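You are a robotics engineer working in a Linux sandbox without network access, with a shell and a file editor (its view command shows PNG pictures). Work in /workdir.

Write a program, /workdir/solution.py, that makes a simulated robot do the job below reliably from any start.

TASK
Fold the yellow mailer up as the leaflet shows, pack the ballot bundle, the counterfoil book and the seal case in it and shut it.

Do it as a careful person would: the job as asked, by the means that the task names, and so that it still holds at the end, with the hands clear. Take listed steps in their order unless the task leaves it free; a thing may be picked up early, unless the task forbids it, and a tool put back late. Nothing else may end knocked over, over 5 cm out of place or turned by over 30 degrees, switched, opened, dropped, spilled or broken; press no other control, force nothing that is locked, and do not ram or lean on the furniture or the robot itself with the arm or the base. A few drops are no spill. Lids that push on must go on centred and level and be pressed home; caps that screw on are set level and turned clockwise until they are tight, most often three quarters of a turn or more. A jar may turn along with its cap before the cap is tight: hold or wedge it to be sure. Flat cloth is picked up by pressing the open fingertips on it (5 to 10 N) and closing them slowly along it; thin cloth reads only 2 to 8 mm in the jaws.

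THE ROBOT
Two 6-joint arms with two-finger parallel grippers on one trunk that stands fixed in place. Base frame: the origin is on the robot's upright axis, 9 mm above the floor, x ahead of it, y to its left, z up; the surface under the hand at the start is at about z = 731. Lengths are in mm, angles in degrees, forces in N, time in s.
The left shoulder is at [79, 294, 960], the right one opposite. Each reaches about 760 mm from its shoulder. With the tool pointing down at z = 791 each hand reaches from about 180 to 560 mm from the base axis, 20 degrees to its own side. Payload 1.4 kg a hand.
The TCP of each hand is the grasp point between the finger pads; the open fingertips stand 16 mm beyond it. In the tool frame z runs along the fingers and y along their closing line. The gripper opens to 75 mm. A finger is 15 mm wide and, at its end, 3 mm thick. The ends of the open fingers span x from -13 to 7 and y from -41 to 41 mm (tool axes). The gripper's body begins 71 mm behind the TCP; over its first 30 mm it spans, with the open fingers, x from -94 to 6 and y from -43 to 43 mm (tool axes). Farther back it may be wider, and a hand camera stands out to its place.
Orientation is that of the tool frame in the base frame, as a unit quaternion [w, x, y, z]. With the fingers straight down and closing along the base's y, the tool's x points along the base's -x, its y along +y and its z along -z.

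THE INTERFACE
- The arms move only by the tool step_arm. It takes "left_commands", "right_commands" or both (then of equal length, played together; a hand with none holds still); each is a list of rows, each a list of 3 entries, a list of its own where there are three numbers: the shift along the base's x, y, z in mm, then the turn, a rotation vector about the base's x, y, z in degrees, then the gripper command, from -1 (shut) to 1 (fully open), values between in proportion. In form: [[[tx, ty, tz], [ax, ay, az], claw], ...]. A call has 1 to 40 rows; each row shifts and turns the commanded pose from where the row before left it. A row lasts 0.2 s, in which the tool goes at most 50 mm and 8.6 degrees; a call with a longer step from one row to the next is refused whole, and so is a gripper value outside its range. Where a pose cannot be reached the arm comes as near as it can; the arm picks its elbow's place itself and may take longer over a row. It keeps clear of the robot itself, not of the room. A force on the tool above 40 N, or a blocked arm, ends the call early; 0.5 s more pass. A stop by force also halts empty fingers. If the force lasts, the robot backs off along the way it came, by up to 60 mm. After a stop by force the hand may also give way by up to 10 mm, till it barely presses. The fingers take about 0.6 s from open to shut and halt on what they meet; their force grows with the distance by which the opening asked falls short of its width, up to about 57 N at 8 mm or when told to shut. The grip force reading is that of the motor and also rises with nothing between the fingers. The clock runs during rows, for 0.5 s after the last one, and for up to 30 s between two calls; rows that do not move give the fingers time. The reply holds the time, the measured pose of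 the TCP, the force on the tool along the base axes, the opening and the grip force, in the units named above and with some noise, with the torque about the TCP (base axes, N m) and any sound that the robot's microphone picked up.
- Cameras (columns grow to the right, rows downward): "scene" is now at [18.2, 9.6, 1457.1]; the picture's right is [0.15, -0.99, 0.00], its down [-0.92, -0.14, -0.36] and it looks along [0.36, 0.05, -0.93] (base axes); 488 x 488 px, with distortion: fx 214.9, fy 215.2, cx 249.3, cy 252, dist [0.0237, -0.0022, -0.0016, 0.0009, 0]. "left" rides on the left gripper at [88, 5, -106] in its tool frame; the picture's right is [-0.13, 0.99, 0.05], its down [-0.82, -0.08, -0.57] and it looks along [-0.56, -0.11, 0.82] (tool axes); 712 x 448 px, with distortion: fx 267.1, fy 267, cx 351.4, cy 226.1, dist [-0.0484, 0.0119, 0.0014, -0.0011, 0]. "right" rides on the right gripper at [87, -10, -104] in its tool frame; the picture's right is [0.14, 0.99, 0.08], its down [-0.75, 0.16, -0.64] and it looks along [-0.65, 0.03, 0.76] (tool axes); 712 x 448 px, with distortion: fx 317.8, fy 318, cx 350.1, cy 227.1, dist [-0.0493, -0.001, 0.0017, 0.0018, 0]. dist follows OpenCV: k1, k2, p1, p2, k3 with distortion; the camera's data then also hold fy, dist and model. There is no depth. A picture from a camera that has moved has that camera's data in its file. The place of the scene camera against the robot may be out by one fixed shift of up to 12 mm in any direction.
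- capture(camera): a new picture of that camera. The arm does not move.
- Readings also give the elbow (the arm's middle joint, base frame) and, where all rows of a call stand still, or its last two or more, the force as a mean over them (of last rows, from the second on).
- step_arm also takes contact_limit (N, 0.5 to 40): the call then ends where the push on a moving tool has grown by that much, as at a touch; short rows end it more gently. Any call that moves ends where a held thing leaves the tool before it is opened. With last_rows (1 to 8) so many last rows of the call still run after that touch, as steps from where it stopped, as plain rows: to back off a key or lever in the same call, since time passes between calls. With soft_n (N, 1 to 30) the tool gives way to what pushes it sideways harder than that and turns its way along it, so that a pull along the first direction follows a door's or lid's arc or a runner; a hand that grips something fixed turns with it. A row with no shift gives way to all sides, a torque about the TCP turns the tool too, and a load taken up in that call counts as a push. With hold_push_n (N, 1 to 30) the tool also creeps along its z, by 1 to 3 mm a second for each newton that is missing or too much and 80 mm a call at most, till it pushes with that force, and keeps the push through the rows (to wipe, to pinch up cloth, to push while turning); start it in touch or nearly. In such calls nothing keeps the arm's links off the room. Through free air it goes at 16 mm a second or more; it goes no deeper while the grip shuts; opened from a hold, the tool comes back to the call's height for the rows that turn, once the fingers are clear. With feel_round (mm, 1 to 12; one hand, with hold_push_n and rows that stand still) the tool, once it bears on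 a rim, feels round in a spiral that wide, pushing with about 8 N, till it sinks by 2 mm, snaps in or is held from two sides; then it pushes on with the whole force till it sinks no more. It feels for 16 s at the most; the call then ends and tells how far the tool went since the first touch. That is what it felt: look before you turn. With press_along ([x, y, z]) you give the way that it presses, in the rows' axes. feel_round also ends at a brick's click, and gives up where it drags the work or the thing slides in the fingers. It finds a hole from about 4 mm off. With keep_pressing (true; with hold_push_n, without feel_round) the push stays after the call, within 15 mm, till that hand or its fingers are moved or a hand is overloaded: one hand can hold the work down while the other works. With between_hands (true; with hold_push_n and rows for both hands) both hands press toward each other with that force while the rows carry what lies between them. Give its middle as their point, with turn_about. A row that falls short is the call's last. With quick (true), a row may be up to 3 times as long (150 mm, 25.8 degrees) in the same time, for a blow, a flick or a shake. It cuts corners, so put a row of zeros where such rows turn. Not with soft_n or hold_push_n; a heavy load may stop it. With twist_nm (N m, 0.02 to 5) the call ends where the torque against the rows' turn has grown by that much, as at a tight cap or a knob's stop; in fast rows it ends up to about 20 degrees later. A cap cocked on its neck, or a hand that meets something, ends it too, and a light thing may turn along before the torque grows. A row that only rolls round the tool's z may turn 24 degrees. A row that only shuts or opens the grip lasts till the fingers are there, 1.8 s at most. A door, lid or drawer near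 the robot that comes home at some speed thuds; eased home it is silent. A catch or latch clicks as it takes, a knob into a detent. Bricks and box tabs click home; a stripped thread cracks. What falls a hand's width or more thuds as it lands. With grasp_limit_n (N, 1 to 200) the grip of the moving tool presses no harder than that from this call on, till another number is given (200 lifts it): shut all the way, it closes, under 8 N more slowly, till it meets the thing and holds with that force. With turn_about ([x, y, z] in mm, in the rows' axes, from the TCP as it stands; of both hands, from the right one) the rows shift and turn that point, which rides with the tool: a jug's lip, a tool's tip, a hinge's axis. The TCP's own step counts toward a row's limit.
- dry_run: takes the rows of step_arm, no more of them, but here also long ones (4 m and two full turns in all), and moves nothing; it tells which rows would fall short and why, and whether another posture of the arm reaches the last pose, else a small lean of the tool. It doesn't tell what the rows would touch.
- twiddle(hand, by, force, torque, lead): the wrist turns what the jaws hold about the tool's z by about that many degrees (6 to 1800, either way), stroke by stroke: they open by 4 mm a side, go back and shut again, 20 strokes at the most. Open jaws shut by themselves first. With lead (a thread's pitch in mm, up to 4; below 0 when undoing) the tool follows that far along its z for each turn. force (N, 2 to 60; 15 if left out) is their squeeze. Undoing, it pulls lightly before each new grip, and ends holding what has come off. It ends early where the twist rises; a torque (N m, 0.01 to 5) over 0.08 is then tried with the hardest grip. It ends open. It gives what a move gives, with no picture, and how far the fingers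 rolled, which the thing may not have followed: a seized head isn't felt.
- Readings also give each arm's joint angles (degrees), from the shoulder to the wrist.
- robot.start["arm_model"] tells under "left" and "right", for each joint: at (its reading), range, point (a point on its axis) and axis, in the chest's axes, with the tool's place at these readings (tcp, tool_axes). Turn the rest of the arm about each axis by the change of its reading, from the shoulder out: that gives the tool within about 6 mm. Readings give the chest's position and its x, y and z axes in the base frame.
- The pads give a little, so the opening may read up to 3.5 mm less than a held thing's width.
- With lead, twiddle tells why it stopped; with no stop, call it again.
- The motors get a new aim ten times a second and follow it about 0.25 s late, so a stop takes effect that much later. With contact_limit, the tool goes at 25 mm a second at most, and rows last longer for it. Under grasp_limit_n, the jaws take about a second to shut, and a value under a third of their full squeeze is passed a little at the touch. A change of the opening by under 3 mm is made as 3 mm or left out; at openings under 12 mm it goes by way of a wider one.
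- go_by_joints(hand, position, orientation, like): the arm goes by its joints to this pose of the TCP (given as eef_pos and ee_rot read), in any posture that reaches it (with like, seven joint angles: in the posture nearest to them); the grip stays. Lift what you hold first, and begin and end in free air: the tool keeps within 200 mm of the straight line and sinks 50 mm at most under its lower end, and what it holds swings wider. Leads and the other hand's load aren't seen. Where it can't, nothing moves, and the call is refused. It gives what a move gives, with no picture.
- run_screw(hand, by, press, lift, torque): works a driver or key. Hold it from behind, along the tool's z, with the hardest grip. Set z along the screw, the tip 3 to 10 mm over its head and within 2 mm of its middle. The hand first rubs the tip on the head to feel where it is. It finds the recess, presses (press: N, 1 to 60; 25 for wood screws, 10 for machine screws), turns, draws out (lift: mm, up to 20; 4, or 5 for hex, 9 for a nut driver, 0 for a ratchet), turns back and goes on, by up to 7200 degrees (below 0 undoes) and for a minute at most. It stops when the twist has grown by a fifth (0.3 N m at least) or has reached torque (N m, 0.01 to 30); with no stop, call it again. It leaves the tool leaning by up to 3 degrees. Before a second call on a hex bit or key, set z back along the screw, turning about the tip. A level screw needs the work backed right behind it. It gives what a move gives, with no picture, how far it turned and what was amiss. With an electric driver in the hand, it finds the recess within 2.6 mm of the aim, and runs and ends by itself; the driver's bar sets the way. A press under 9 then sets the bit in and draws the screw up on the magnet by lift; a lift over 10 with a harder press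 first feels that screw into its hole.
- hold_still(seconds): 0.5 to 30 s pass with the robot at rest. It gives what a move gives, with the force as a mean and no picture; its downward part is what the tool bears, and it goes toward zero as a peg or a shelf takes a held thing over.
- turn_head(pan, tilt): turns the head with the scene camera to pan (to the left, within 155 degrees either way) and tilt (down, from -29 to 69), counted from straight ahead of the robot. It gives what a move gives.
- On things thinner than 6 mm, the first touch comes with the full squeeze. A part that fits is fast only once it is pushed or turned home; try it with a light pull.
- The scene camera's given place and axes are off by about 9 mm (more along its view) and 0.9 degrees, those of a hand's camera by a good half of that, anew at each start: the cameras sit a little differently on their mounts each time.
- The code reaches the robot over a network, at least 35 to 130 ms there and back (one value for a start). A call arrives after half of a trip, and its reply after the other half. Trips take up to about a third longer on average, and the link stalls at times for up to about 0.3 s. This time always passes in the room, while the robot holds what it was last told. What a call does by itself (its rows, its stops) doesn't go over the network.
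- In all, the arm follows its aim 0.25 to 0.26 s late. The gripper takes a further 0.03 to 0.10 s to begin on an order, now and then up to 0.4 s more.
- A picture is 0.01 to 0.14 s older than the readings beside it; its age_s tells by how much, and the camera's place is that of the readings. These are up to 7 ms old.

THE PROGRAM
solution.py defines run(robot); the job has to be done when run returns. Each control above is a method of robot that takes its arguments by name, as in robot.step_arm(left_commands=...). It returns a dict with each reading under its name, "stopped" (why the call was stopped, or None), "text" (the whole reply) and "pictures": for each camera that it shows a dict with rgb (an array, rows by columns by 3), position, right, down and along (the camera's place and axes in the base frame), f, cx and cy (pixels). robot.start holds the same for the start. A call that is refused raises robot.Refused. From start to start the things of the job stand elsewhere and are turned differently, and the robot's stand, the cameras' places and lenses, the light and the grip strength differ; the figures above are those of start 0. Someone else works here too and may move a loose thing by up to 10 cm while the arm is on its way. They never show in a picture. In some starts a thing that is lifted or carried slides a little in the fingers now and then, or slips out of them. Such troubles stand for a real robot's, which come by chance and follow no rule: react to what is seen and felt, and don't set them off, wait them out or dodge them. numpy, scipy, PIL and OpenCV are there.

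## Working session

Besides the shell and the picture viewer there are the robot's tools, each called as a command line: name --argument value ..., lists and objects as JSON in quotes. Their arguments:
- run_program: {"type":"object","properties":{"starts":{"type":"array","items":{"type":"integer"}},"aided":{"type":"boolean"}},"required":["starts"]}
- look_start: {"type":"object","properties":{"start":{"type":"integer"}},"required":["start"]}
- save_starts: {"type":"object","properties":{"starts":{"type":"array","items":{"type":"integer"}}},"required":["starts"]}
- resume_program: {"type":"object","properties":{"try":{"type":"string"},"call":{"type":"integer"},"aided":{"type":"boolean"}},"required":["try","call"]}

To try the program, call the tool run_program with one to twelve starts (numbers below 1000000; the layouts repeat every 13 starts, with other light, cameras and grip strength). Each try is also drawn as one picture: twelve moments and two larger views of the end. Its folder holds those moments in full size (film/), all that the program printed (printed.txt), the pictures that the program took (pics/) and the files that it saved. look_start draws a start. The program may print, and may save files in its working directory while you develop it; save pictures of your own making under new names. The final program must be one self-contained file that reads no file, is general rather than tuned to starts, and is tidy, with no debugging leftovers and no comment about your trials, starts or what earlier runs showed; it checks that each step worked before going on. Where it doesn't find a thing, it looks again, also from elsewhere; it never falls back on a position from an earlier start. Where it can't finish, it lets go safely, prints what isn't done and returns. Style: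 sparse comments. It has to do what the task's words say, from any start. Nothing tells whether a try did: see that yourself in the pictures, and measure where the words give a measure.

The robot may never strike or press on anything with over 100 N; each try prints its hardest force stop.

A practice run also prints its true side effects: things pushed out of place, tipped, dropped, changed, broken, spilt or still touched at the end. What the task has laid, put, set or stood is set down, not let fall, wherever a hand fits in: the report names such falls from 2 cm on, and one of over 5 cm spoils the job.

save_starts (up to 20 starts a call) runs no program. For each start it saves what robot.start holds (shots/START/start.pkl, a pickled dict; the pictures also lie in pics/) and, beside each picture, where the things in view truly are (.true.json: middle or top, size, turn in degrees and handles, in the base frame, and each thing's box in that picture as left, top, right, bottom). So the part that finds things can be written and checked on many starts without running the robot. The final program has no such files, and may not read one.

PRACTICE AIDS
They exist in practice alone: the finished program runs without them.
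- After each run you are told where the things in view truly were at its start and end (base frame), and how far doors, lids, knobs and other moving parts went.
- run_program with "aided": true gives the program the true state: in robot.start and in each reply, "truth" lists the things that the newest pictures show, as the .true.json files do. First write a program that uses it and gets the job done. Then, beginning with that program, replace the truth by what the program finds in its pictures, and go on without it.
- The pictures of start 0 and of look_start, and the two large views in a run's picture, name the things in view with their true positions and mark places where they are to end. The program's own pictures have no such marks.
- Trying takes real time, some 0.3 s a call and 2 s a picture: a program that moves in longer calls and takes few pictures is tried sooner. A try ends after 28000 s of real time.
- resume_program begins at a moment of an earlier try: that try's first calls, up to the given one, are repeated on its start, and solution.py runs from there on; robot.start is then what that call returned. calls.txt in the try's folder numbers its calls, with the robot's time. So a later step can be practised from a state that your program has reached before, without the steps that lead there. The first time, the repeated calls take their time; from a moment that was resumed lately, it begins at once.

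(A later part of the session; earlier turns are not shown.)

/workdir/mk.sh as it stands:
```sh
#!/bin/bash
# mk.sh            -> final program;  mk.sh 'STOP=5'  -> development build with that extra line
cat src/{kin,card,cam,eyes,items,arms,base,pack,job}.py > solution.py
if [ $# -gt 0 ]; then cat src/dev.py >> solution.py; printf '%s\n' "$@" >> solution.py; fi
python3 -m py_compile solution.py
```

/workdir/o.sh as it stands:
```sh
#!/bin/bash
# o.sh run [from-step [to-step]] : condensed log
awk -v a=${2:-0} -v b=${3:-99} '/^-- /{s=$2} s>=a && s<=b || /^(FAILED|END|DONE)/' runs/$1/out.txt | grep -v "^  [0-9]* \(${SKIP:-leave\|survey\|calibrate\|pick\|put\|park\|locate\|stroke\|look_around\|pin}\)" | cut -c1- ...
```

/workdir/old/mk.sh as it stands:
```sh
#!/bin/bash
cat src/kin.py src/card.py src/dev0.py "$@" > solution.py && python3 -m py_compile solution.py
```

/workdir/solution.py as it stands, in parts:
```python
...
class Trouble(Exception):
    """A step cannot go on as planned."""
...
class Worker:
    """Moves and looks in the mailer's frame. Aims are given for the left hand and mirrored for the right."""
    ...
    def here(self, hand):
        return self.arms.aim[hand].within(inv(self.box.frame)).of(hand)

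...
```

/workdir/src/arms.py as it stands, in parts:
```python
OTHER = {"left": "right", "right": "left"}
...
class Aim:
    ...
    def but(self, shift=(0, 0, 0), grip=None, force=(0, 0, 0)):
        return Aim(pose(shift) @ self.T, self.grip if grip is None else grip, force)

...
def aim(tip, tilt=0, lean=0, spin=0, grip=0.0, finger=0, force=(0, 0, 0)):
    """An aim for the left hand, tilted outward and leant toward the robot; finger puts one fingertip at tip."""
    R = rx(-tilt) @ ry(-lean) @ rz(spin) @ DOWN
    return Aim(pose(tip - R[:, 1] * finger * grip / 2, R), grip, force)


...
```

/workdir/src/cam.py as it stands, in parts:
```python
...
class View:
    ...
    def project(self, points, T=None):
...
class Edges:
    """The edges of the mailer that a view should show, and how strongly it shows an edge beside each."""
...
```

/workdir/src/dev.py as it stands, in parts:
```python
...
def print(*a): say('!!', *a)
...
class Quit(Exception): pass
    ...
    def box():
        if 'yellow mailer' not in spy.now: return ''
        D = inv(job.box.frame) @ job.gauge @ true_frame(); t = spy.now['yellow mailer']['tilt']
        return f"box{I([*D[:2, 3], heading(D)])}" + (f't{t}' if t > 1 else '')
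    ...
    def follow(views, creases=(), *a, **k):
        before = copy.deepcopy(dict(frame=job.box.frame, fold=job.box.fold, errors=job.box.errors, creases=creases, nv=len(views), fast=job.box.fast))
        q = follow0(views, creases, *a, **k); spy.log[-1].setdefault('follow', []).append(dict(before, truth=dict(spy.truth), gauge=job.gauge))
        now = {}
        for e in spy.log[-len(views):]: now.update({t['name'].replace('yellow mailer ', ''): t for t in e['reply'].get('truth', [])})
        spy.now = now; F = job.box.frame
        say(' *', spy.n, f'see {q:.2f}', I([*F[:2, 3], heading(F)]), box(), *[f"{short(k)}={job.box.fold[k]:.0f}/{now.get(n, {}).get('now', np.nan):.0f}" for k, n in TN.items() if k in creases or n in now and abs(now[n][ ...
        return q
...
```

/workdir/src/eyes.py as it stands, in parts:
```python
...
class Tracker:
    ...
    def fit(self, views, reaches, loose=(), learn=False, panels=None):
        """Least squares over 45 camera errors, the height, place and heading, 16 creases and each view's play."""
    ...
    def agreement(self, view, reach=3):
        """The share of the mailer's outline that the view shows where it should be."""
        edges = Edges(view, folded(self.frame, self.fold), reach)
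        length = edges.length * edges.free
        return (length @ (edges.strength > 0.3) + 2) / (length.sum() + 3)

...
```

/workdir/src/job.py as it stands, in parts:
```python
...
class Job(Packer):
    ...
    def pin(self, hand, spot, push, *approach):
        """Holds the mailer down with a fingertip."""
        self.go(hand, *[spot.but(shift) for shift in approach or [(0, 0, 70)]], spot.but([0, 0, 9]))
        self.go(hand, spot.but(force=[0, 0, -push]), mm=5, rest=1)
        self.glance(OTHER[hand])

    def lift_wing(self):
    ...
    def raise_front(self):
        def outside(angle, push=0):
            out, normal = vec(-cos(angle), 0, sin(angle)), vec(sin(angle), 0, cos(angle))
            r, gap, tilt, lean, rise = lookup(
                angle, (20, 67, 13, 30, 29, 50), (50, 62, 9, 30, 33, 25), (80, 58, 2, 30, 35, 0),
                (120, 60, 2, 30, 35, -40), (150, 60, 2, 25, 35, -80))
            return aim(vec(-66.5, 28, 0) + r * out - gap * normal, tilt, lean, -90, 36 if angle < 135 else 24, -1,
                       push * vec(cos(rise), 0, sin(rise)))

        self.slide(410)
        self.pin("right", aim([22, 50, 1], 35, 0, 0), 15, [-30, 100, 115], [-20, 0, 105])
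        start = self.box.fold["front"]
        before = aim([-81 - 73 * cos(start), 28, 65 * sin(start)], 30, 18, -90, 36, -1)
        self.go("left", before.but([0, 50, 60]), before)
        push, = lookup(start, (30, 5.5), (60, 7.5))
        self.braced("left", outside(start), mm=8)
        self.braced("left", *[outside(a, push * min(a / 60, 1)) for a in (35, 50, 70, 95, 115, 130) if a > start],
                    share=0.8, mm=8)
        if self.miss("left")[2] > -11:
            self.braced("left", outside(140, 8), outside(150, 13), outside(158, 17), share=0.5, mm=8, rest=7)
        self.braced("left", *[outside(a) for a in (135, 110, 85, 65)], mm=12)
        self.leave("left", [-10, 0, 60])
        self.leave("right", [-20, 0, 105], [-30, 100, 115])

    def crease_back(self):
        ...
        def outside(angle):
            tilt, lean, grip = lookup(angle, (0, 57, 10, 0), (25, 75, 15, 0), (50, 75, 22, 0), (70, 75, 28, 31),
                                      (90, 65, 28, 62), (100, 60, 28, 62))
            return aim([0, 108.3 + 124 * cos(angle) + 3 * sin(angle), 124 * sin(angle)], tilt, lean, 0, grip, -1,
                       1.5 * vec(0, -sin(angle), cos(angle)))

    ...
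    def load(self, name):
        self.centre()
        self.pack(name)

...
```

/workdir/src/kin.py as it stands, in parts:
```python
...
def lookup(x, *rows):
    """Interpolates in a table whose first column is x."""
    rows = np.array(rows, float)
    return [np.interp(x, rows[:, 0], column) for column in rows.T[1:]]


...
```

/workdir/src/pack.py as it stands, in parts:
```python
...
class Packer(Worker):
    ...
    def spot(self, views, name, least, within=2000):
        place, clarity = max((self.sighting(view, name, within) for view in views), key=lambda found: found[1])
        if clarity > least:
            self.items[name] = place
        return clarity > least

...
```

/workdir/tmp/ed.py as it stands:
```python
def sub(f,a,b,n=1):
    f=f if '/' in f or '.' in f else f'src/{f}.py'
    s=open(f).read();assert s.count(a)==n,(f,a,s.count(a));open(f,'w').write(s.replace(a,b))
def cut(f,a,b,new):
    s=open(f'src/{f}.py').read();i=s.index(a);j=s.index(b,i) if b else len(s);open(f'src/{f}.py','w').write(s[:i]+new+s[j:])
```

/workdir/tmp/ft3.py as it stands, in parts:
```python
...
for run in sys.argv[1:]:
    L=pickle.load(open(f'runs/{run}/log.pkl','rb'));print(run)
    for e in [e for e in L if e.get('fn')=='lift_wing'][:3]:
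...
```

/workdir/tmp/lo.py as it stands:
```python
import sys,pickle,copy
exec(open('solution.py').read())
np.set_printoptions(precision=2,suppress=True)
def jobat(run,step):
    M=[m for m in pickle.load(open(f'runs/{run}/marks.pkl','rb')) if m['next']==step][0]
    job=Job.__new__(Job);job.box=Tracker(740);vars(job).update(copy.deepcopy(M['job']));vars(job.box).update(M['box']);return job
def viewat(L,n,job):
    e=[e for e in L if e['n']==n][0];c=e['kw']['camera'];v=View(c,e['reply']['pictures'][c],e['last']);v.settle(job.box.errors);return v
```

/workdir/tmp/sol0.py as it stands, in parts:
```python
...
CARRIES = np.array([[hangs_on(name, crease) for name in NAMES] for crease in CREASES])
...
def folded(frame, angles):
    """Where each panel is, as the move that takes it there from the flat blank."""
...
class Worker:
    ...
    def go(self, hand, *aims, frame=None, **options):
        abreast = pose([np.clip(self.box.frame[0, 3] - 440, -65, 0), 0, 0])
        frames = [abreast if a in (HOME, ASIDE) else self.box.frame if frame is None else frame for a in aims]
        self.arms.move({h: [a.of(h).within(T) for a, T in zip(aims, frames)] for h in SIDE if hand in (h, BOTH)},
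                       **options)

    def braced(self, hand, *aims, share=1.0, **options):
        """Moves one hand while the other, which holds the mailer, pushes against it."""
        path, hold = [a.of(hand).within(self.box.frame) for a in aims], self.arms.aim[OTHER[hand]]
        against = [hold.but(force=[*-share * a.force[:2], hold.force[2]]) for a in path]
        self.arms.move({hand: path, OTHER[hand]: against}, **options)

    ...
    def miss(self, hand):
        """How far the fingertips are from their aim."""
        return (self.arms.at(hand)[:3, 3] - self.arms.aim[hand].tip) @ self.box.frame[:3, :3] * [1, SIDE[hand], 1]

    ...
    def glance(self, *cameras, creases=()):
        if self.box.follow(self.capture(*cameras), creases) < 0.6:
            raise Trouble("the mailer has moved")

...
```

```bash
cd /workdir && cat src/eyes.py; ls tmp/*.py | head -80
```

```text
CAMERAS = ("left", "right", "scene")
PLAY = vec(0.15, 0.1, 0.1, 0.12, 0.12, 0.12)
APEX = vec(6, 39.5, 16.5)
CELL = 4.0
GRID = np.stack(np.meshgrid(np.arange(40, 1000, CELL), np.arange(-760, 761, CELL), indexing="ij"), -1)


def cell_of(points):
    return np.round((np.asarray(points)[..., :2] - GRID[0, 0]) / CELL).astype(np.int32)


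def cover(polygons):
    """The cells of the table's grid that lie under these polygons."""
    cells = np.zeros(GRID.shape[:2], np.uint8)
    for polygon in polygons:
        cv2.fillPoly(cells, [np.ascontiguousarray(cell_of(polygon)[:, ::-1])], 1)
    return cells > 0


def shadow(frame, angles, eye=vec(0, 0, 1e6)):
    """The cells of the table that the mailer hides from an eye."""
    corners = [apply(T, panel[3]) for T, panel in zip(folded(frame, angles), PANELS.values())]
    return cover([eye + (c - eye) * (frame[2, 3] - eye[2]) / (c[:, 2:] - eye[2]) for c in corners])


class Tracker:
    """Fits the mailer's pose and folds to pictures, and with them the errors of arms and cameras."""

    def __init__(self, table):
        self.errors = {camera: np.zeros(15) for camera in CAMERAS}
        self.frame = pose([400, 0, table + 1.5])
        self.fold, self.fast = dict.fromkeys(CREASES, 0.0), set()
        hand = np.r_[np.repeat([0.45, 2, 4.5, 0.35], 3), 8, 3, 2]
        self.known = np.diag(1 / np.r_[hand, hand, np.repeat([1, 1, 9, 0.6, 1], 3), 15] ** 2)

    def nudge(self, views, step):
        for i, camera in enumerate(CAMERAS):
            self.errors[camera] = self.errors[camera] + step[15 * i:15 * i + 15]
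        self.frame = pose(self.frame[:3, 3] + step[[46, 47, 45]], rz(heading(self.frame) + step[48]))
        self.fold = {name: self.fold[name] + change for name, change in zip(CREASES, step[49:])}
        for i, view in enumerate(views):
            view.play = view.play + step[65 + 6 * i:71 + 6 * i]
            view.settle(self.errors)

    def fit(self, views, reaches, loose=(), learn=False, panels=None):
        """Least squares over 45 camera errors, the height, place and heading, 16 creases and each view's play."""
        slack = [0.05 if name in self.fast else 30 if name in loose else 3 if abs(self.fold[name]) > 6 else 0.7
                 for name in CREASES]
        prior = np.diag(1 / np.r_[np.full(46, 1e-3), 50, 50, 20, slack, np.tile(PLAY, len(views))] ** 2)
        if learn:
            prior[:46, :46] = self.known
        moved = np.concatenate([np.zeros(65)] + [view.play for view in views])
        for reach in reaches:
            normal, right = prior.copy(), -prior @ moved
            places = folded(self.frame, self.fold)
            axes = [(self.frame[:3, 3], vec(0, 0, 1))]
            axes += [(apply(T, at), T[:3, :3] @ axis) for T, (_, at, axis, _) in list(zip(places, PANELS.values()))[1:]]
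            turns = np.radians([np.r_[np.cross(at, axis), axis] for at, axis in axes]).T
            for i, view in enumerate(views):
                edges, first = Edges(view, places, reach, panels), 15 * CAMERAS.index(view.camera)
                lever = np.c_[edges.normal, np.cross(edges.point, edges.normal)]
                shifts = [twist(view.T, view.placed(self.errors[view.camera] + e)) for e in np.eye(15) * 1e-3]
                J = np.zeros((len(lever), len(prior)))
                J[:, first:first + 15] = -1e3 * lever @ np.transpose(shifts)
                J[:, 65 + 6 * i:71 + 6 * i] = J[:, first:first + 6]
                J[:, [46, 47, 45]] = edges.normal
                J[:, 48:65] = lever @ turns
                J[:, 49:65] *= CARRIES[:, edges.panel].T
                noise = np.sqrt(0.6 + (0.3 / edges.scale) ** 2 + (reach / 8) ** 2)
                weight = edges.length * edges.strength ** 2 * np.where(edges.free, 1, 0.5 if reach < 9 else 0)
                weight /= (2.5 * noise) ** 2 + edges.offset ** 2
                normal += J.T @ (J * weight[:, None])
                right += J.T @ (weight * edges.offset)
            step = np.linalg.solve(normal, right)
            moved += step
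            self.nudge(views, step)
        if learn:
            self.known = np.linalg.inv(np.linalg.inv(normal)[:46, :46])

    def fit_fingertips(self, views):
        """Ties a hand camera to its open fingertips, the apexes of what stays dark in all of its views."""
        view, light = views[0], np.max([v.rgb[..., :2].mean(-1) for v in views], 0).astype(np.uint8)
        for side in (1, -1):
            errors, first, tip = self.errors[view.camera], 15 * CAMERAS.index(view.camera), APEX * [1, side, 1]
            guess, *beside = [view.project(tip, view.on_mount(errors + e)) for e in np.eye(16, 15, -1) * 1e-3]
            patch = cv2.resize(cv2.getRectSubPix(light, (41, 41), guess), None, fx=4, fy=4)
            blobs = ndimage.label(patch < cv2.threshold(patch, 0, 1, cv2.THRESH_OTSU)[0])[0]
            rows, columns = np.nonzero(np.isin(blobs, blobs[-1]) & (blobs > 0))
            if len(rows) < 200:
                continue
            miss = vec(columns[rows < rows.min() + 6].mean() + 0.5, rows.min()) / 4 - 20.5
            if norm(miss) < 12:
                J = np.zeros((2, 46))
                J[:, first:first + 15] = 1e3 * (beside - guess).T
                self.known += J.T @ J / 0.25
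                self.nudge([], np.r_[np.linalg.solve(self.known, J.T @ miss / 0.25), np.zeros(19)])

    def agreement(self, view, reach=3):
        """The share of the mailer's outline that the view shows where it should be."""
        edges = Edges(view, folded(self.frame, self.fold), reach)
        length = edges.length * edges.free
        return (length @ (edges.strength > 0.3) + 2) / (length.sum() + 3)

    def support(self, views, crease, angle):
        """How well the views bear out the edges of all that hangs on a crease."""
        places, total = folded(self.frame, {**self.fold, crease: angle}), 0.0
        for view in views:
            edges = Edges(view, places, 3, CARRIES[CREASES.index(crease)])
            total += edges.length @ (edges.strength - 0.3)
        return total

    def follow(self, views, creases=()):
        """Updates the pose, measures these creases anew and tells how well the result fits."""
        steady = ~CARRIES[[CREASES.index(crease) for crease in creases]].any(0)
        self.fit(views, (25, 15, 8, 5), panels=steady)
        for crease in (name for name, fixed in zip(NAMES, steady) if not fixed and name not in self.fast):
            support = partial(self.support, views, crease)
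            angle = max(np.arange(-45, 150 if crease == "tuck" else 126, 3.0), key=support)
            if crease in creases or support(angle) > max(support(self.fold[crease]), 0) + 8:
                self.fold[crease] = angle
        self.fit(views, (10, 6, 4, 3, 3), creases)
        return np.mean([self.agreement(view) for view in views])

    def search(self, view):
        """Finds the mailer anywhere on the table, folded as it was last seen."""
        points = np.dstack([GRID, np.full(GRID.shape[:2], self.frame[2, 3])])
        rgb = view.sample(view.project(points))
        yellow = np.clip(np.minimum(rgb[..., 0], rgb[..., 1]) - rgb[..., 2], 0, None)
        best = -np.inf
        for turn in range(-180, 180, 5):
            frame = pose([*np.clip(self.frame[:2, 3], [400, -300], [600, 300]), self.frame[2, 3]], rz(turn))
            shape = shadow(frame, self.fold, view.eye).astype(np.float32)
            shape -= cv2.GaussianBlur(shape, (0, 0), 6)
            row, column = cell_of(frame[:3, 3]).tolist()
            match = cv2.filter2D(yellow, -1, shape / norm(shape.ravel()), anchor=(column, row),
                                 borderType=cv2.BORDER_CONSTANT)
            if match.max() > best:
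                best, found = match.max(), pose(points.reshape(-1, 3)[match.argmax()], rz(turn))
        self.frame = found
tmp/a.py
tmp/anch.py
tmp/anch2.py
tmp/cl.py
tmp/cl2.py
tmp/cl3.py
tmp/cl4.py
tmp/clear.py
tmp/col.py
tmp/coll.py
tmp/coll2.py
tmp/cov.py
tmp/de.py
tmp/ds.py
tmp/e.py
tmp/e1.py
tmp/ed.py
tmp/ev.py
tmp/exp.py
tmp/fake2.py
tmp/fit0.py
tmp/fit1.py
tmp/fit2.py
tmp/fit3.py
tmp/fitlib.py
tmp/fr.py
tmp/ft.py
tmp/ft2.py
tmp/ft3.py
tmp/g1.py
tmp/hand.py
tmp/it.py
tmp/it2.py
tmp/kin0.py
tmp/kl.py
tmp/km.py
tmp/kn.py
tmp/ko.py
tmp/kp.py
tmp/lo.py
tmp/nj.py
tmp/o1.py
tmp/o2.py
tmp/o3.py
tmp/opt.py
tmp/p.py
tmp/pc.py
tmp/pc2.py
tmp/pc3.py
tmp/pk.py
tmp/r1.py
tmp/rect.py
tmp/sol0.py
tmp/sp.py
tmp/st1.py
tmp/summ.py
tmp/summ2.py
tmp/t.py
tmp/t1.py
tmp/t2.py
tmp/t3.py
tmp/t4.py
tmp/t5.py
tmp/t6.py
tmp/t7.py
tmp/t8.py
tmp/t9.py
tmp/tab.py
tmp/tab2.py
tmp/top.py
tmp/u1.py
tmp/u2.py
tmp/u3.py
tmp/u4.py
tmp/u5.py
tmp/u6.py
tmp/u7.py
tmp/u8.py
tmp/u9.py
tmp/v1.py
```

```bash
cd /workdir && cat src/cam.py src/card.py
```

```text
def yellowness(rgb):
    return (rgb[..., 1] - rgb[..., 2]) / (rgb[..., 1] + rgb[..., 2] + 20)


class View:
    """A picture with its lens, its place and the parts of the robot that stand in it."""

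    def __init__(self, camera, picture, reply):
        self.camera = camera
        self.rgb = cv2.GaussianBlur(np.asarray(picture["rgb"], np.float32), (0, 0), 0.7)
        self.f = vec(picture["f"], picture.get("fy", picture["f"]))
        self.centre = vec(picture["cx"], picture["cy"])
        self.dist = np.array(picture.get("dist", np.zeros(5)), float)
        u, _, vt = np.linalg.svd(np.array([picture["right"], picture["down"], picture["along"]], float).T)
        self.mount = pose(picture["position"], u @ vt)
        self.joints = {hand: inverse(reading(reply, hand), side)[0] for hand, side in SIDE.items()}
        self.opening = {hand: reply[hand + "_opening"] for hand in SIDE}
        self.play = np.zeros(6)
        if camera in SIDE:
            self.mount = inv(reading(reply, camera)) @ self.mount

    def on_mount(self, errors):
        return pose(errors[6:9]) @ self.mount @ pose(R=rot(errors[9:12]))

    def placed(self, errors):
        """The camera's pose, given six joint offsets, the shift and turn of its mount and the shoulder's shift."""
        if self.camera not in SIDE:
            return self.on_mount(errors)
        tool = forward(self.joints[self.camera] + errors[:6] + self.play, SIDE[self.camera])
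        return pose(errors[12:]) @ tool @ self.on_mount(errors)

    def settle(self, errors):
        self.T = self.placed(errors[self.camera])
        self.eye = self.T[:3, 3]
        parts = []
        for hand, side in SIDE.items():
            own = hand == self.camera
            gripper, arm = bulk(self.joints[hand] + errors[hand][:6] + own * self.play, side, self.opening[hand])
            parts.append(np.vstack([gripper] if own else [gripper, arm]) + [*errors[hand][12:], 0])
        self.balls = np.vstack(parts)

    def project(self, points, T=None):
        p = apply(inv(self.T if T is None else T), points)
        z = np.maximum(p[..., 2], 1.0)
        x, y = p[..., 0] / z, p[..., 1] / z
        r = np.minimum(x * x + y * y, 3.5)
        k1, k2, p1, p2, k3 = self.dist
        return np.stack([x * k + 2 * p1 * x * y + p2 * (r + 2 * x * x),
                         y * k + p1 * (r + 2 * y * y) + 2 * p2 * x * y], -1) * self.f + self.centre

    def sample(self, pixels):
        return cv2.remap(self.rgb, pixels.astype(np.float32), None, cv2.INTER_LINEAR, borderMode=cv2.BORDER_REPLICATE)

    def sees(self, points):
        """Which points are in the picture and not behind the robot."""
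        pixels, centres, radii = self.project(points), self.balls[:, :3] - self.eye, self.balls[:, 3] + 3
        along = unit(points - self.eye) @ centres.T
        hidden = (dot(centres, centres) - along ** 2 < radii ** 2) & (along > 0)
        hidden &= along - radii < norm(points - self.eye)[..., None]
        past_trunk = np.cross(points - self.eye, TRUNK_EDGE - self.eye)[..., 1] > 0
        return ((pixels > 3) & (pixels < vec(*self.rgb.shape[1::-1]) - 4)).all(-1) & ~hidden.any(-1) & (
            past_trunk | (self.eye[0] > TRUNK_EDGE[0]))


class Edges:
    """The edges of the mailer that a view should show, and how strongly it shows an edge beside each."""

    def __init__(self, view, places, reach, panels=None):
        rim = RIM if panels is None else RIM[panels[RIM[:, 0].astype(int)]]
        panel, crease = rim[:, 0].astype(int), rim[:, 7] > 0
        R, each = places[panel, :3, :3], np.arange(len(rim))
        point, out, face = dot(R, rim[:, None, 1:4]) + places[panel, :3, 3], dot(R, rim[:, None, 4:7]), R[..., 2]
        normal = unit(np.cross(np.cross(out, face), point - view.eye))
        normal *= np.where(dot(normal, out) < 0, -1, 1)[:, None]
        within = cast(places, view.eye, point - 1.5 * out - view.eye)
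        within[panel, each] = np.inf
        point += normal * 1.5 * np.where(crease, 1, abs(dot(normal, face)))[:, None]
        pixel = view.project(point)
        step = view.project(point + normal) - pixel
        scale = np.maximum(norm(step), 1e-3)
        beyond = cast(places, view.eye, point + normal * (2 + 1.5 / scale)[:, None] - view.eye)
        free, gap = np.isinf(beyond.min(0)), (beyond.min(0) - 1) * norm(point - view.eye)
        behind = places[beyond.argmin(0)]
        level = (abs(dot(behind[:, :3, 2], face)) > 0.97) & (abs(dot(behind[:, :3, 2], point - behind[:, :3, 3])) < 4)
        keep = (within.min(0) > 0.998) & (free | ~level & (crease | (gap > -3))) & view.sees(point)
        self.panel, self.point, self.normal = panel[keep], point[keep], normal[keep]
        self.free, self.scale = free[keep], scale[keep]
        self.length = np.minimum(norm(np.cross(np.cross(out, face), unit(point - view.eye)))[keep] * self.scale * 2, 1)
        self.offset = self.strength = np.zeros(0)
        if keep.any():
            self.search(view, pixel[keep], unit(step[keep]), np.clip(reach * self.scale, 1.5, 50))

    def search(self, view, pixel, way, reach):
        offsets = np.arange(-np.ceil(reach.max()) - 2.5, np.ceil(reach.max()) + 2.6, 0.5)
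        rgb = view.sample(pixel[:, None] + way[:, None] * offsets[:, None])
        inner, outer, offsets, each = rgb[:, :-8], rgb[:, 8:], offsets[4:-4], np.arange(len(pixel))
        contrast = norm(rgb[:, 2:-6] - rgb[:, 6:-2]) / (np.maximum(norm(inner), norm(outer)) + 20)
        drop = yellowness(inner) - yellowness(outer) * np.minimum((norm(outer) + 20) / (norm(inner) + 20), 1)
        gate = np.where(self.free[:, None], drop - 0.02, yellowness(outer) - 0.17)
        gate = np.clip(np.minimum(gate, yellowness(inner) - 0.2) / 0.06, 0, 1)
        strength = gate * contrast / (contrast + np.where(self.free, 0.08, 0.06)[:, None])
        peak = (contrast[:, 1:-1] >= contrast[:, :-2]) & (contrast[:, 1:-1] >= contrast[:, 2:])
        near = np.exp(-0.5 * (offsets[1:-1] / reach[:, None]) ** 2) * (abs(offsets[1:-1]) <= reach[:, None])
        merit = strength[:, 1:-1] * near * peak
        k = merit.argmax(1) + 1
        a, b, c = (contrast[each, k + i] for i in (-1, 0, 1))
        self.offset = (offsets[k] + np.clip(0.25 * (a - c) / np.minimum(a - 2 * b + c, -1e-6), -0.5, 0.5)) / self.scale
        self.strength = merit.max(1)


def blank():
    """The mailer's panels: parent, point and axis of the crease, and outline when flat.

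    The box frame lies in the middle of the bottom, with x toward the lid and y to the left."""
    def whole(half):
        return half + [(u, -v) for u, v in half[::-1]]

    panels = {"bottom": (None, None, None, whole([(-66.5, 108.3), (66.5, 108.3)]))}
    for name, parent, u, half in (
            ("front", "bottom", -66.5, [(-128.6, 3), (-132, 8), (-139.1, 10.5), (-139.1, 105), (-66.5, 105)]),
            ("back", "bottom", 66.5, [(66.5, 105), (139.3, 105)]),
            ("lid", "back", 139.3, [(139.3, 96.7), (268.7, 96.7)]),
            ("tuck", "lid", 268.7, [(268.7, 92.5), (318, 92), (330, 85), (335.4, 73)])):
        panels[name] = (parent, vec(u, 0, 0), vec(0, -np.sign(u), 0), whole(half))
    ear = [(69.5, 105), (71, 167), (121.3, 167), (134.7, 142), (137.2, 105)]
    for hand, side in SIDE.items():
        for name, parent, outline in (
                ("front ear", "front", [(-u, v) for u, v in ear[::-1]]),
                ("back ear", "back", ear),
                ("outer", "bottom", [(-67.9, 108.3), (-67.9, 181.3), (67.9, 181.3), (67.9, 108.3)]),
                ("top", hand + " outer", [(-65, 181.3), (-63.8, 188.2), (63.8, 188.2), (65, 181.3)]),
                ("inner", hand + " top", [(-63.8, 188.2), (-60.8, 258.7), (60.8, 258.7), (63.8, 188.2)]),
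                ("wing", "lid", [(142, 96.7), (145.2, 113), (154.8, 128), (167.5, 140.5), (181.3, 151),
                                 (196.5, 160.7), (239.7, 160.7), (262.3, 96.7)])):
            panels[f"{hand} {name}"] = (parent, vec(0, side * outline[0][1], 0), vec(side, 0, 0),
                                        [(u, side * v) for u, v in outline[::side]])
    return {k: (p, at, axis, np.c_[outline, np.zeros(len(outline))]) for k, (p, at, axis, outline) in panels.items()}


PANELS = blank()
NAMES = list(PANELS)
CREASES = NAMES[1:]


def hangs_on(name, crease):
    return name == crease or (name is not None and hangs_on(PANELS[name][0], crease))


def panel_map():
    """The flat blank as a picture of panel numbers, one pixel to the millimetre."""
    cells = np.full((700, 700), 255, np.uint8)
    for number, (*_, outline) in enumerate(PANELS.values()):
        cv2.fillPoly(cells, [np.round(outline[:, :2] + 350).astype(np.int32)], number)
    return cells


def rim_points():
    """Rows of panel number, place, outward direction and whether the point lies on a crease."""
    rows = []
    for number, (*_, outline) in enumerate(PANELS.values()):
        turning = np.sign(cv2.contourArea(outline[:, :2].astype(np.float32), True))
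        for a, b in zip(outline, np.roll(outline, -1, 0)):
            out, count = turning * unit(np.cross(b - a, [0, 0, 1])), int(norm(b - a) / 5)
            for k in range(count if count > 1 else 0):
                p = a + (b - a) * (k + 0.5) / count
                crease = any(NAMES[number] in (name, parent) and norm(np.cross(p - at, axis)) < 0.1
                             for name, (parent, at, axis, _) in PANELS.items() if parent)
                if not (abs(p[1]) > 258 and 18 < abs(p[0]) < 50):
                    rows.append((number, *p, *out, crease))
    return np.array(rows)


CARRIES = np.array([[hangs_on(name, crease) for name in NAMES] for crease in CREASES])
PANEL_MAP = panel_map()
RIM = rim_points()


def folded(frame, angles):
    """Where each panel is, as the move that takes it there from the flat blank."""
    places = {"bottom": frame}
    for name, (parent, at, axis, _) in PANELS.items():
        if parent:
            places[name] = places[parent] @ about(at, axis * angles[name])
    return np.array(list(places.values()))


def cast(places, eye, rays):
    """How far along each ray each panel is met."""
    back = np.linalg.inv(places)
    start, way = back[:, :3, :3] @ eye + back[:, :3, 3], rays @ back[:, :3, :3].transpose(0, 2, 1)
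    far = -start[:, 2:] / (way[..., 2] + 1e-9)
    cell = np.clip(start[:, None, :2] + far[..., None] * way[..., :2] + 350.5, 0, 699).astype(int)
    hit = (PANEL_MAP[cell[..., 1], cell[..., 0]] == np.arange(len(places))[:, None]) & (far > 0)
    return np.where(hit, far, np.inf)
```

```bash
cd /workdir && cat > tmp/ov.py <<'E'
exec(open('tmp/lo.py').read())
def draw(v,box,img=None,col=(0,255,0),k=2):
    if img is None: img=cv2.resize(np.clip(v.rgb*1.5,0,255).astype(np.uint8),None,fx=k,fy=k)
    E=Edges(v,folded(box.frame,box.fold),3)
    for p,f in zip(v.project(E.point),E.free): cv2.circle(img,tuple(np.round(p*k+(k-1)/2).astype(int).tolist()),2 if f else 1,col,-1)
    return img
def replay(run,step,n):
    job=jobat(run,step);L=pickle.load(open(f'runs/{run}/log.pkl','rb'))
    e=[e for e in L if e['n']==n][0];f=e['follow'][0]
    job.box.frame,job.box.fold,job.box.errors,job.box.fast=f['frame'],dict(f['fold']),f['errors'],f['fast']
    return job,[viewat(L,k,job) for k in range(n-f['nv']+1,n+1)],f
E
cat > tmp/a.py <<'E'
exec(open('tmp/ov.py').read())
job,V,f=replay('116_start504',6,264)
img=draw(V[0],job.box);print(job.box.frame[:2,3],job.box.agreement(V[0]),job.box.fold)
q=job.box.follow(V);print(q,job.box.frame[:2,3],job.box.fold)
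img=draw(V[0],job.box,img,(255,0,0))
cv2.imwrite('tmp/x.png',img[...,::-1])
E
./mk.sh; python tmp/a.py
```

```text
[412.52   1.37] 0.7665630809932021 {'front': np.float64(58.79321448773139), 'back': np.float64(-1.0144319408237423), 'lid': np.float64(0.6276071497578387), 'tuck': np.float64(0.4579358417211422), 'left front ear': np.float64(-1.7068119118656302), 'left back ear': np.float64(-0.7670914041720186), 'left outer': np.float64(-1.217283011504111), 'left top': np.float64(0.6274555540079882), 'left inner': np.float64(0.40766953055297417), 'left wing': np.float64(12.978706001151144), 'right front ear': np.float64(0.6554309072719964), 'right back ear': np.float64(-1.3591034786731655), 'right outer': np.float64(-1.4570956142286045), 'right top': np.float64(0.4340616846683389), 'right inner': np.float64(0.45033110767360585), 'right wing': np.float64(-0.08600482671401556)}
0.8693526379785128 [420.33   2.17] {'front': np.float64(54.903162862354385), 'back': np.float64(-1.495391680990544), 'lid': np.float64(0.38551206220665746), 'tuck': np.float64(0.3523625874294379), 'left front ear': np.float64(-1.7181850057787682), 'left back ear': np.float64(-0.673782915252518), 'left outer': np.float64(-3.400587368135233), 'left top': np.float64(0.043824525533654346), 'left inner': np.float64(-0.041547525236220226), 'left wing': np.float64(12.579823120370726), 'right front ear': np.float64(0.09135300482877959), 'right back ear': np.float64(-1.3848522377302959), 'right outer': np.float64(-1.5196323760765584), 'right top': np.float64(0.3061658686347759), 'right inner': np.float64(0.3404477880812807), 'right wing': np.float64(-0.1566082884772572)}
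```

View /workdir/tmp/x.png

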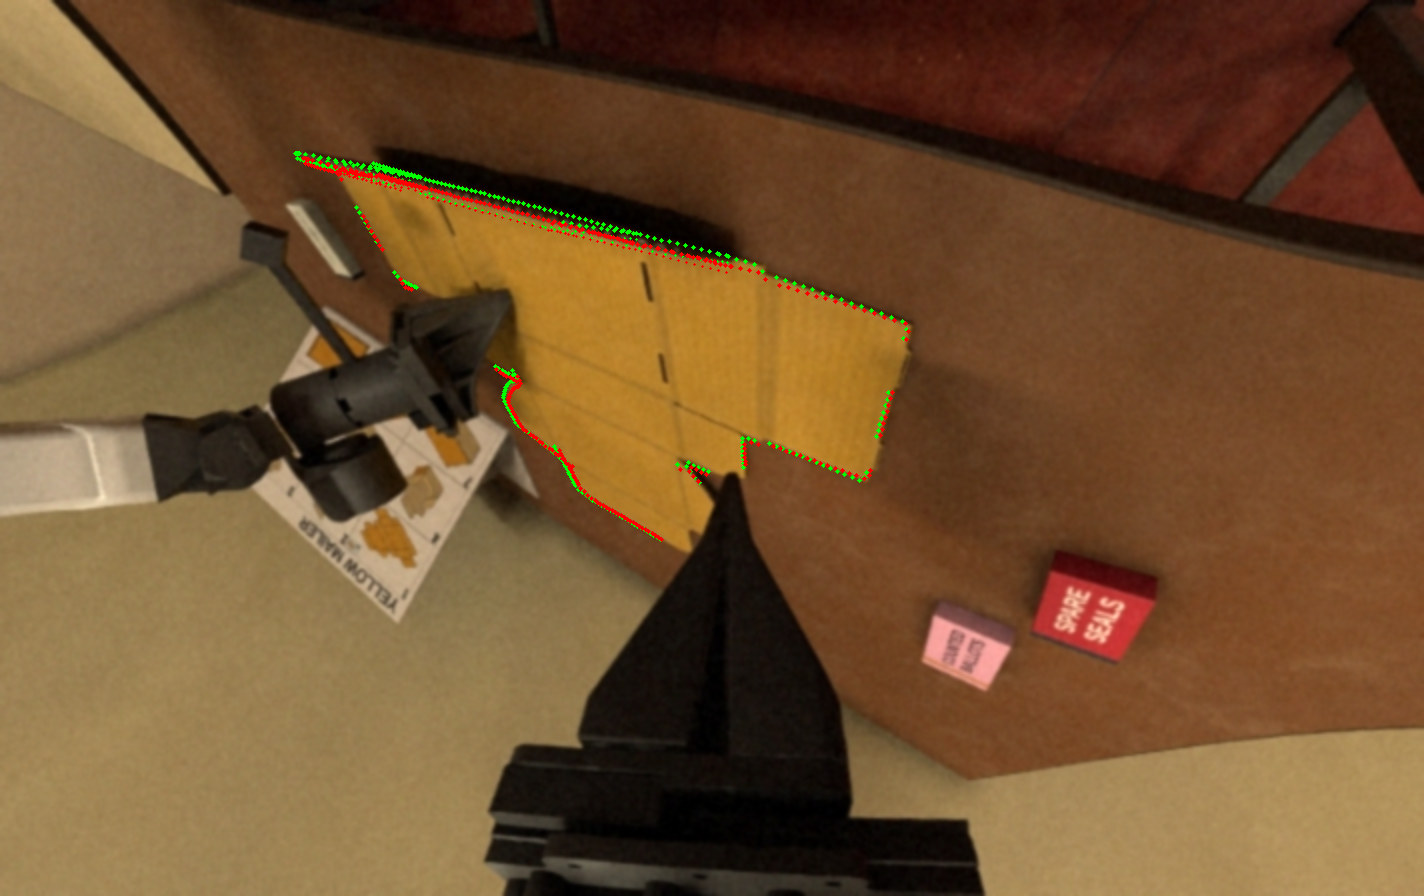

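```bash
cd /workdir && cat > tmp/a.py <<'E'
exec(open('tmp/ov.py').read())
for run,ns in (('116_start504',(249,264,280,300)),('116_start503',(219,)),('116_start505',(193,)),('116_start509',(134,))):
  for n in ns:
    for cr in ((),('front',),('front','left front ear','right front ear')):
        job,V,f=replay(run,6,n)
        a=job.box.frame[:2,3].copy();f0=job.box.fold['front']
        q=job.box.follow(V,cr);print(run,n,len(cr),round(q,2),a,job.box.frame[:2,3],round(f0),round(job.box.fold['front']))
E
python tmp/a.py
```

```text
116_start504 249 0 0.98 [409.11  -0.32] [409.82   0.75] 20 20
116_start504 249 1 0.98 [409.11  -0.32] [409.84   0.71] 20 20
116_start504 249 3 0.98 [409.11  -0.32] [409.72   0.93] 20 20
116_start504 264 0 0.87 [412.52   1.37] [420.33   2.17] 59 55
116_start504 264 1 0.79 [412.52   1.37] [417.     2.55] 59 56
116_start504 264 3 0.81 [412.52   1.37] [416.86   2.6 ] 59 55
116_start504 280 0 0.93 [413.11   1.45] [414.77   2.7 ] 57 58
116_start504 280 1 0.93 [413.11   1.45] [414.72   2.69] 57 58
116_start504 280 3 0.94 [413.11   1.45] [414.7    2.69] 57 58
116_start504 300 0 0.86 [412.35   2.06] [423.26   2.67] 63 55
116_start504 300 1 0.69 [412.35   2.06] [416.01   3.45] 63 57
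116_start504 300 3 0.67 [412.35   2.06] [416.55   3.33] 63 56
116_start503 219 0 0.98 [408.2   -0.81] [409.15   0.33] 20 21
116_start503 219 1 0.97 [408.2   -0.81] [409.1   0.4] 20 23
116_start503 219 3 0.98 [408.2   -0.81] [409.21   0.39] 20 12
116_start505 193 0 0.97 [407.83   1.02] [408.62   1.84] 20 21
116_start505 193 1 0.97 [407.83   1.02] [408.63   1.81] 20 21
116_start505 193 3 0.97 [407.83   1.02] [408.63   1.88] 20 21
116_start509 134 0 0.98 [406.57  26.15] [407.13  27.26] 19 19
116_start509 134 1 0.98 [406.57  26.15] [407.16  27.24] 19 19
116_start509 134 3 0.98 [406.57  26.15] [407.06  27.38] 19 19
```

```bash
cd /workdir && cat > tmp/a.py <<'E'
exec(open('tmp/ov.py').read())
for run,ns in (('116_start504',((249,244),(264,259),(280,275),(300,295))),):
  L=pickle.load(open(f'runs/{run}/log.pkl','rb'))
  for n,m in ns:
    for mode in ('scene','scene+front','nofront'):
        job,V,f=replay(run,6,n)
        a=job.box.frame[:2,3].copy();f0=job.box.fold['front']
        if mode=='nofront':
            job.box.fit(V,(25,15,8,5,3,3),panels=~CARRIES[0]);q=job.box.agreement(V[0])
        else:
            V.append(viewat(L,m,job))
            q=job.box.follow(V,('front',)*(mode!='scene'))
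        print(run,n,mode,round(q,2),a,job.box.frame[:2,3],round(f0),round(job.box.fold['front']))
E
python tmp/a.py
```

```text
116_start504 249 scene 0.98 [409.11  -0.32] [409.28  -0.05] 20 20
116_start504 249 scene+front 0.98 [409.11  -0.32] [409.33  -0.04] 20 19
116_start504 249 nofront 0.98 [409.11  -0.32] [409.78   0.91] 20 20
116_start504 264 scene 0.92 [412.52   1.37] [415.19   1.29] 59 56
116_start504 264 scene+front 0.89 [412.52   1.37] [413.17   1.78] 59 58
116_start504 264 nofront 0.77 [412.52   1.37] [413.14   3.05] 59 59
116_start504 280 scene 0.95 [413.11   1.45] [413.4    2.01] 57 57
116_start504 280 scene+front 0.96 [413.11   1.45] [413.31   2.03] 57 57
116_start504 280 nofront 0.93 [413.11   1.45] [414.87   2.71] 57 57
116_start504 300 scene 0.82 [412.35   2.06] [414.07   2.52] 63 62
116_start504 300 scene+front 0.83 [412.35   2.06] [412.84   3.14] 63 61
116_start504 300 nofront 0.69 [412.35   2.06] [414.15   3.77] 63 63
```

```bash
cd /workdir && cat > tmp/a.py <<'E'
exec(open('tmp/ed.py').read())
sub('job','''        push, = lookup(start, (30, 5.5), (60, 7.5))
        self.braced("left", outside(start), mm=8)
        self.braced("left", *[outside(a, push * min(a / 60, 1)) for a in (35, 50, 70, 95, 115, 130) if a > start],
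                    share=0.8, mm=8)
        if self.miss("left")[2] > -11:
            self.braced("left", outside(140, 8), outside(150, 13), outside(158, 17), share=0.5, mm=8, rest=7)
''','''        self.braced("left", outside(start), mm=8)
        self.braced("left", *[outside(a, min(a / 11, push)) for a in (35, 50, 70, 85) if a > start], share=0.8, mm=8)
        # A stiff crease makes the fingertip slide down the wall unless it pushes harder.
        for angle in (95, 104, 113, 122, 130):
            self.braced("left", outside(angle, push), share=0.8, mm=8)
            push = np.clip(push - 0.3 * self.miss("left")[2], 4.5, 10)
        if self.miss("left")[2] > -11:
            self.braced("left", outside(140, push + 2), outside(150, 13), outside(158, 17), share=0.5, mm=8, rest=7)
''')
sub('job','''        start = self.box.fold["front"]
        before = aim([-81''','''        start, push = self.box.fold["front"], 5.5
        before = aim([-81''')
sub('job','''        self.go(hand, spot.but(force=[0, 0, -push]), mm=5, rest=1)
        self.glance(OTHER[hand])''','''        self.go(hand, spot.but(force=[0, 0, -push]), mm=5, rest=1)
        edge_on = 40 < self.box.fold["front"] < 75
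        self.glance(OTHER[hand], *["scene"] * bool(edge_on))''')
E
python tmp/a.py; ./mk.sh 'STOP=7' 'ONCE=3'
```

```text
(no output)
```

resume_program --try "116_start504" --call 234 --aided true

```text
start 504: the program ran to its end; ended at 415 s after 35 calls; force stops 0; side effects: none; picture: runs/118_start504/film.png
truly, at the start (base frame, mm): yellow mailer middle [423.0, 74.0, 746.0], turned 138.0 degrees; ballot bundle middle [580.0, 318.0, 752.0], turned 157.0 degrees; yellow mailer inside top [420.0, 71.0, 747.0], turned 138.0 degrees; counterfoil book middle [425.0, -389.0, 752.0], turned -175.0 degrees; seal case middle [436.0, 374.0, 752.0], turned 131.0 degrees; yellow mailer lid middle [285.0, -77.0, 746.0], turned to -0.0 degrees (shut 90.0, open 0.0); yellow mailer right lid wing middle [193.0, 6.0, 746.0], turned to 0.0 degrees (shut 90.0, open 0.0); yellow mailer back wall middle [353.0, -2.0, 746.0], turned to -0.0 degrees (shut 90.0, open 0.0); yellow mailer tuck flap middle [220.0, -150.0, 746.0], turned to -0.0 degrees (shut 90.0, open 0.0); yellow mailer right back ear middle [254.0, 90.0, 746.0], turned to 0.0 degrees (shut 90.0, open 0.0); yellow mailer left lid wing middle [377.0, -161.0, 746.0], turned to 0.0 degrees (shut 90.0, open 0.0); yellow mailer left back ear middle [455.0, -92.0, 746.0], turned to 0.0 degrees (shut 90.0, open 0.0); yellow mailer right outer wall middle [315.0, 172.0, 746.0], turned to -0.0 degrees (shut 90.0, open 0.0); yellow mailer right wall top middle [286.0, 198.0, 746.0], turned to 0.0 degrees (shut 90.0, open 0.0); yellow mailer left outer wall middle [530.0, -23.0, 746.0], turned to -0.0 degrees (shut 90.0, open 0.0); yellow mailer right inner wall middle [256.0, 225.0, 746.0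], turned to 0.0 degrees (shut 90.0, open 0.0)
truly, at the end (base frame, mm): yellow mailer middle [400.0, 1.0, 746.0], turned -93.0 degrees; ballot bundle middle [618.0, 360.0, 752.0], turned -173.0 degrees; yellow mailer inside top [404.0, 1.0, 747.0], turned -93.0 degrees; counterfoil book middle [425.0, -389.0, 752.0], turned -175.0 degrees; seal case middle [500.0, 399.0, 752.0], turned -167.0 degrees; yellow mailer left front ear middle [320.0, 135.0, 779.0], turned to -33.7 degrees (shut 90.0, open 0.0); yellow mailer right inner wall middle [388.0, -223.0, 746.0], turned to 0.0 degrees (shut 90.0, open 0.0); yellow mailer left inner wall middle [412.0, 225.0, 746.0], turned to 0.1 degrees (shut 90.0, open 0.0); yellow mailer right wall top middle [390.0, -184.0, 746.0], turned to -0.0 degrees (shut 90.0, open 0.0); yellow mailer right front ear middle [306.0, -124.0, 779.0], turned to -33.7 degrees (shut 90.0, open 0.0); yellow mailer left wall top middle [410.0, 186.0, 746.0], turned to -0.1 degrees (shut 90.0, open 0.0); yellow mailer left outer wall middle [408.0, 146.0, 746.0], turned to 0.1 degrees (shut 90.0, open 0.0); yellow mailer right outer wall middle [392.0, -144.0, 746.0], turned to 0.0 degrees (shut 90.0, open 0.0); yellow mailer right back ear middle [495.0, -139.0, 746.0], turned to 0.0 degrees (shut 90.0, open 0.0); yellow mailer left back ear middle [509.0, 131.0, 746.0], turned to 0.3 degrees (shut 90.0, open 0.0); yellow mailer front wall middle [329.0, 5.0, 782.0], turned to 83.2 degrees (shut 90.0, open 0.0)
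truly, parts that move: yellow mailer lid turns from 90 (shut) to 0 (open) degrees: -0 at the start, -0 to -0 on the way, 0 at the end; yellow mailer right lid wing turns from 90 (shut) to 0 (open) degrees: 0 at the start, 0 to 0 on the way, 0 at the end; yellow mailer back wall turns from 90 (shut) to 0 (open) degrees: -0 at the start, -0 to -0 on the way, 0 at the end; yellow mailer tuck flap turns from 90 (shut) to 0 (open) degrees: -0 at the start, -0 to -0 on the way, -0 at the end; yellow mailer right back ear turns from 90 (shut) to 0 (open) degrees: 0 at the start, 0 to 0 on the way, 0 at the end; yellow mailer left lid wing turns from 90 (shut) to 0 (open) degrees: 0 at the start, 0 to 0 on the way, 0 at the end; yellow mailer left back ear turns from 90 (shut) to 0 (open) degrees: 0 at the start, 0 to 0.3 on the way, 0.3 at the end; yellow mailer right outer wall turns from 90 (shut) to 0 (open) degrees: -0 at the start, -0 to 0.1 on the way, 0 at the end
```

```bash
cd /workdir && ./o.sh 118_start504 6 6 | head -50
```

```text
-- 6 raise the front wall
 * 244 see 0.98 [408 0 -1] box[-1 0 -1]
 * 249 see 0.98 [408 1 -1] box[-2 -1 -1]
  250 raise_front l[-133 31 27]e[-1 2 -2]F[-1 2 1]g37 box[-2 -1 -1] 
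  251 raise_front l[-118 32 18]e[-2 4 -3]F[1 0 2]g37 r[21 51 1]e[-4 6 -2]F[-2 1 17]g0 box[-2 -1 -1] 
  252 raise_front l[-59 33 67]e[5 4 3]F[-4 1 0]g37 r[21 51 1]e[-5 4 -2]F[1 1 13]g0 box[2 1 -3] f=85
  253 raise_front l[-49 33 68]e[4 4 2]F[-5 1 0]g37 r[21 51 1]e[-5 4 -2]F[1 0 14]g0 box[2 1 -3] f=94
  254 raise_front l[-39 33 67]e[2 4 1]F[-4 1 2]g37 r[21 51 1]e[-5 4 -3]F[1 1 17]g0 box[2 1 -3] f=102
  255 raise_front l[-30 33 65]e[-6 5 -7]F[-4 1 2]g37 r[21 51 1]e[-4 4 -3]F[2 2 16]g0 box[2 1 -3] 
  256 raise_front l[-22 33 61]e[-6 6 -8]F[-5 1 3]g37 r[21 51 1]e[-5 4 -2]F[3 2 16]g0 box[2 1 -3] f=117
  257 raise_front l[-15 33 56]e[-5 6 -9]F[-4 -1 4]g37 r[21 51 1]e[-5 4 -2]F[2 2 15]g0 box[2 1 -3] f=130
  261 raise_front l[-2 31 31]e[-10 6 -6]F[-5 1 15]g24 r[21 51 1]e[-3 4 -3]F[-1 0 18]g0 box[2 1 -3] f=159 lfe=-71 rfe=-71
  262 raise_front l[-82 33 61]e[0 2 3]F[2 -1 -1]g36 r[21 51 1]e[-2 4 -2]F[0 2 17]g0 box[2 1 -3] f=83 lfe=-34 rfe=-34
 * 268 see 0.97 [411 2 -3] box[-1 0 0] f=82/83 lfe=-32/-34 rfe=-32/-34
== 6 call 269 t=415
DONE
END f=83 lfe=-34 lw=13 rfe=-34 wall 67
```

```bash
cd /workdir && cat > tmp/a.py <<'E'
exec(open('tmp/ed.py').read())
sub('job','''            push = np.clip(push - 0.3 * self.miss("left")[2], 4.5, 10)
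        if self.miss("left")[2] > -11:''','''            push = np.clip(push + 0.3 * (2 - self.miss("left")[2]), 4.5, 10)
        if self.miss("left")[2] > -14:''')
E
python tmp/a.py; cat mk.sh; ./mk.sh 'STOP=7' 'ONCE=3'; cat >> solution.py <<'E'
_b=Worker.braced;_n=[0]
def _braced(s,*a,**k):
    _b(s,*a,**k);_n[0]+=1
    if _n[0]==5: s.braced("left", s.here("left").but([-50,0,5])); raise Trouble("hack")
Worker.braced=_braced
E
```

```text
#!/bin/bash
# mk.sh            -> final program;  mk.sh 'STOP=5'  -> development build with that extra line
cat src/{kin,card,cam,eyes,items,arms,base,pack,job}.py > solution.py
if [ $# -gt 0 ]; then cat src/dev.py >> solution.py; printf '%s\n' "$@" >> solution.py; fi
python3 -m py_compile solution.py
```

resume_program --try "116_start504" --call 234 --aided true

```text
start 504: the program ran to its end; ended at 448 s after 59 calls; force stops 0; side effects: none; picture: runs/119_start504/film.png
truly, at the start (base frame, mm): yellow mailer middle [423.0, 74.0, 746.0], turned 138.0 degrees; ballot bundle middle [580.0, 318.0, 752.0], turned 157.0 degrees; yellow mailer inside top [420.0, 71.0, 747.0], turned 138.0 degrees; counterfoil book middle [425.0, -389.0, 752.0], turned -175.0 degrees; seal case middle [436.0, 374.0, 752.0], turned 131.0 degrees; yellow mailer lid middle [285.0, -77.0, 746.0], turned to -0.0 degrees (shut 90.0, open 0.0); yellow mailer right lid wing middle [193.0, 6.0, 746.0], turned to 0.0 degrees (shut 90.0, open 0.0); yellow mailer back wall middle [353.0, -2.0, 746.0], turned to -0.0 degrees (shut 90.0, open 0.0); yellow mailer tuck flap middle [220.0, -150.0, 746.0], turned to -0.0 degrees (shut 90.0, open 0.0); yellow mailer right back ear middle [254.0, 90.0, 746.0], turned to 0.0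 degrees (shut 90.0, open 0.0); yellow mailer left lid wing middle [377.0, -161.0, 746.0], turned to 0.0 degrees (shut 90.0, open 0.0); yellow mailer left back ear middle [455.0, -92.0, 746.0], turned to 0.0 degrees (shut 90.0, open 0.0); yellow mailer right outer wall middle [315.0, 172.0, 746.0], turned to -0.0 degrees (shut 90.0, open 0.0); yellow mailer right wall top middle [286.0, 198.0, 746.0], turned to 0.0 degrees (shut 90.0, open 0.0); yellow mailer left outer wall middle [530.0, -23.0, 746.0], turned to -0.0 degrees (shut 90.0, open 0.0); yellow mailer right inner wall middle [256.0, 225.0, 746.0], turned to 0.0 degrees (shut 90.0, open 0.0)
truly, at the end (base frame, mm): yellow mailer middle [403.0, 2.0, 746.0], turned -94.0 degrees; ballot bundle middle [618.0, 360.0, 752.0], turned -173.0 degrees; yellow mailer inside top [407.0, 2.0, 747.0], turned -94.0 degrees; counterfoil book middle [425.0, -389.0, 752.0], turned -175.0 degrees; seal case middle [500.0, 399.0, 752.0], turned -167.0 degrees; yellow mailer right inner wall middle [388.0, -222.0, 746.0], turned to 0.1 degrees (shut 90.0, open 0.0); yellow mailer left front ear middle [325.0, 137.0, 780.0], turned to -34.9 degrees (shut 90.0, open 0.0); yellow mailer left inner wall middle [418.0, 226.0, 746.0], turned to 0.1 degrees (shut 90.0, open 0.0); yellow mailer right wall top middle [391.0, -182.0, 746.0], turned to -0.1 degrees (shut 90.0, open 0.0); yellow mailer left wall top middle [415.0, 186.0, 746.0], turned to -0.1 degrees (shut 90.0, open 0.0); yellow mailer right front ear middle [308.0, -122.0, 780.0], turned to -34.9 degrees (shut 90.0, open 0.0); yellow mailer left outer wall middle [413.0, 147.0, 746.0], turned to 0.0 degrees (shut 90.0, open 0.0); yellow mailer right outer wall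 middle [393.0, -143.0, 746.0], turned to 0.0 degrees (shut 90.0, open 0.0); yellow mailer right back ear middle [496.0, -140.0, 746.0], turned to 0.0 degrees (shut 90.0, open 0.0); yellow mailer left back ear middle [513.0, 130.0, 746.0], turned to 0.0 degrees (shut 90.0, open 0.0); yellow mailer front wall middle [333.0, 7.0, 782.0], turned to 84.9 degrees (shut 90.0, open 0.0)
truly, parts that move: yellow mailer lid turns from 90 (shut) to 0 (open) degrees: -0 at the start, -0 to -0 on the way, 0 at the end; yellow mailer right lid wing turns from 90 (shut) to 0 (open) degrees: 0 at the start, 0 to 0 on the way, 0 at the end; yellow mailer back wall turns from 90 (shut) to 0 (open) degrees: -0 at the start, -0 to -0 on the way, 0 at the end; yellow mailer tuck flap turns from 90 (shut) to 0 (open) degrees: -0 at the start, -0 to -0 on the way, -0 at the end; yellow mailer right back ear turns from 90 (shut) to 0 (open) degrees: 0 at the start, 0 to 0 on the way, 0 at the end; yellow mailer left lid wing turns from 90 (shut) to 0 (open) degrees: 0 at the start, 0 to 0 on the way, 0 at the end; yellow mailer left back ear turns from 90 (shut) to 0 (open) degrees: 0 at the start, 0 to 0 on the way, 0 at the end; yellow mailer right outer wall turns from 90 (shut) to 0 (open) degrees: -0 at the start, -0 to 0.1 on the way, 0 at the end
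```

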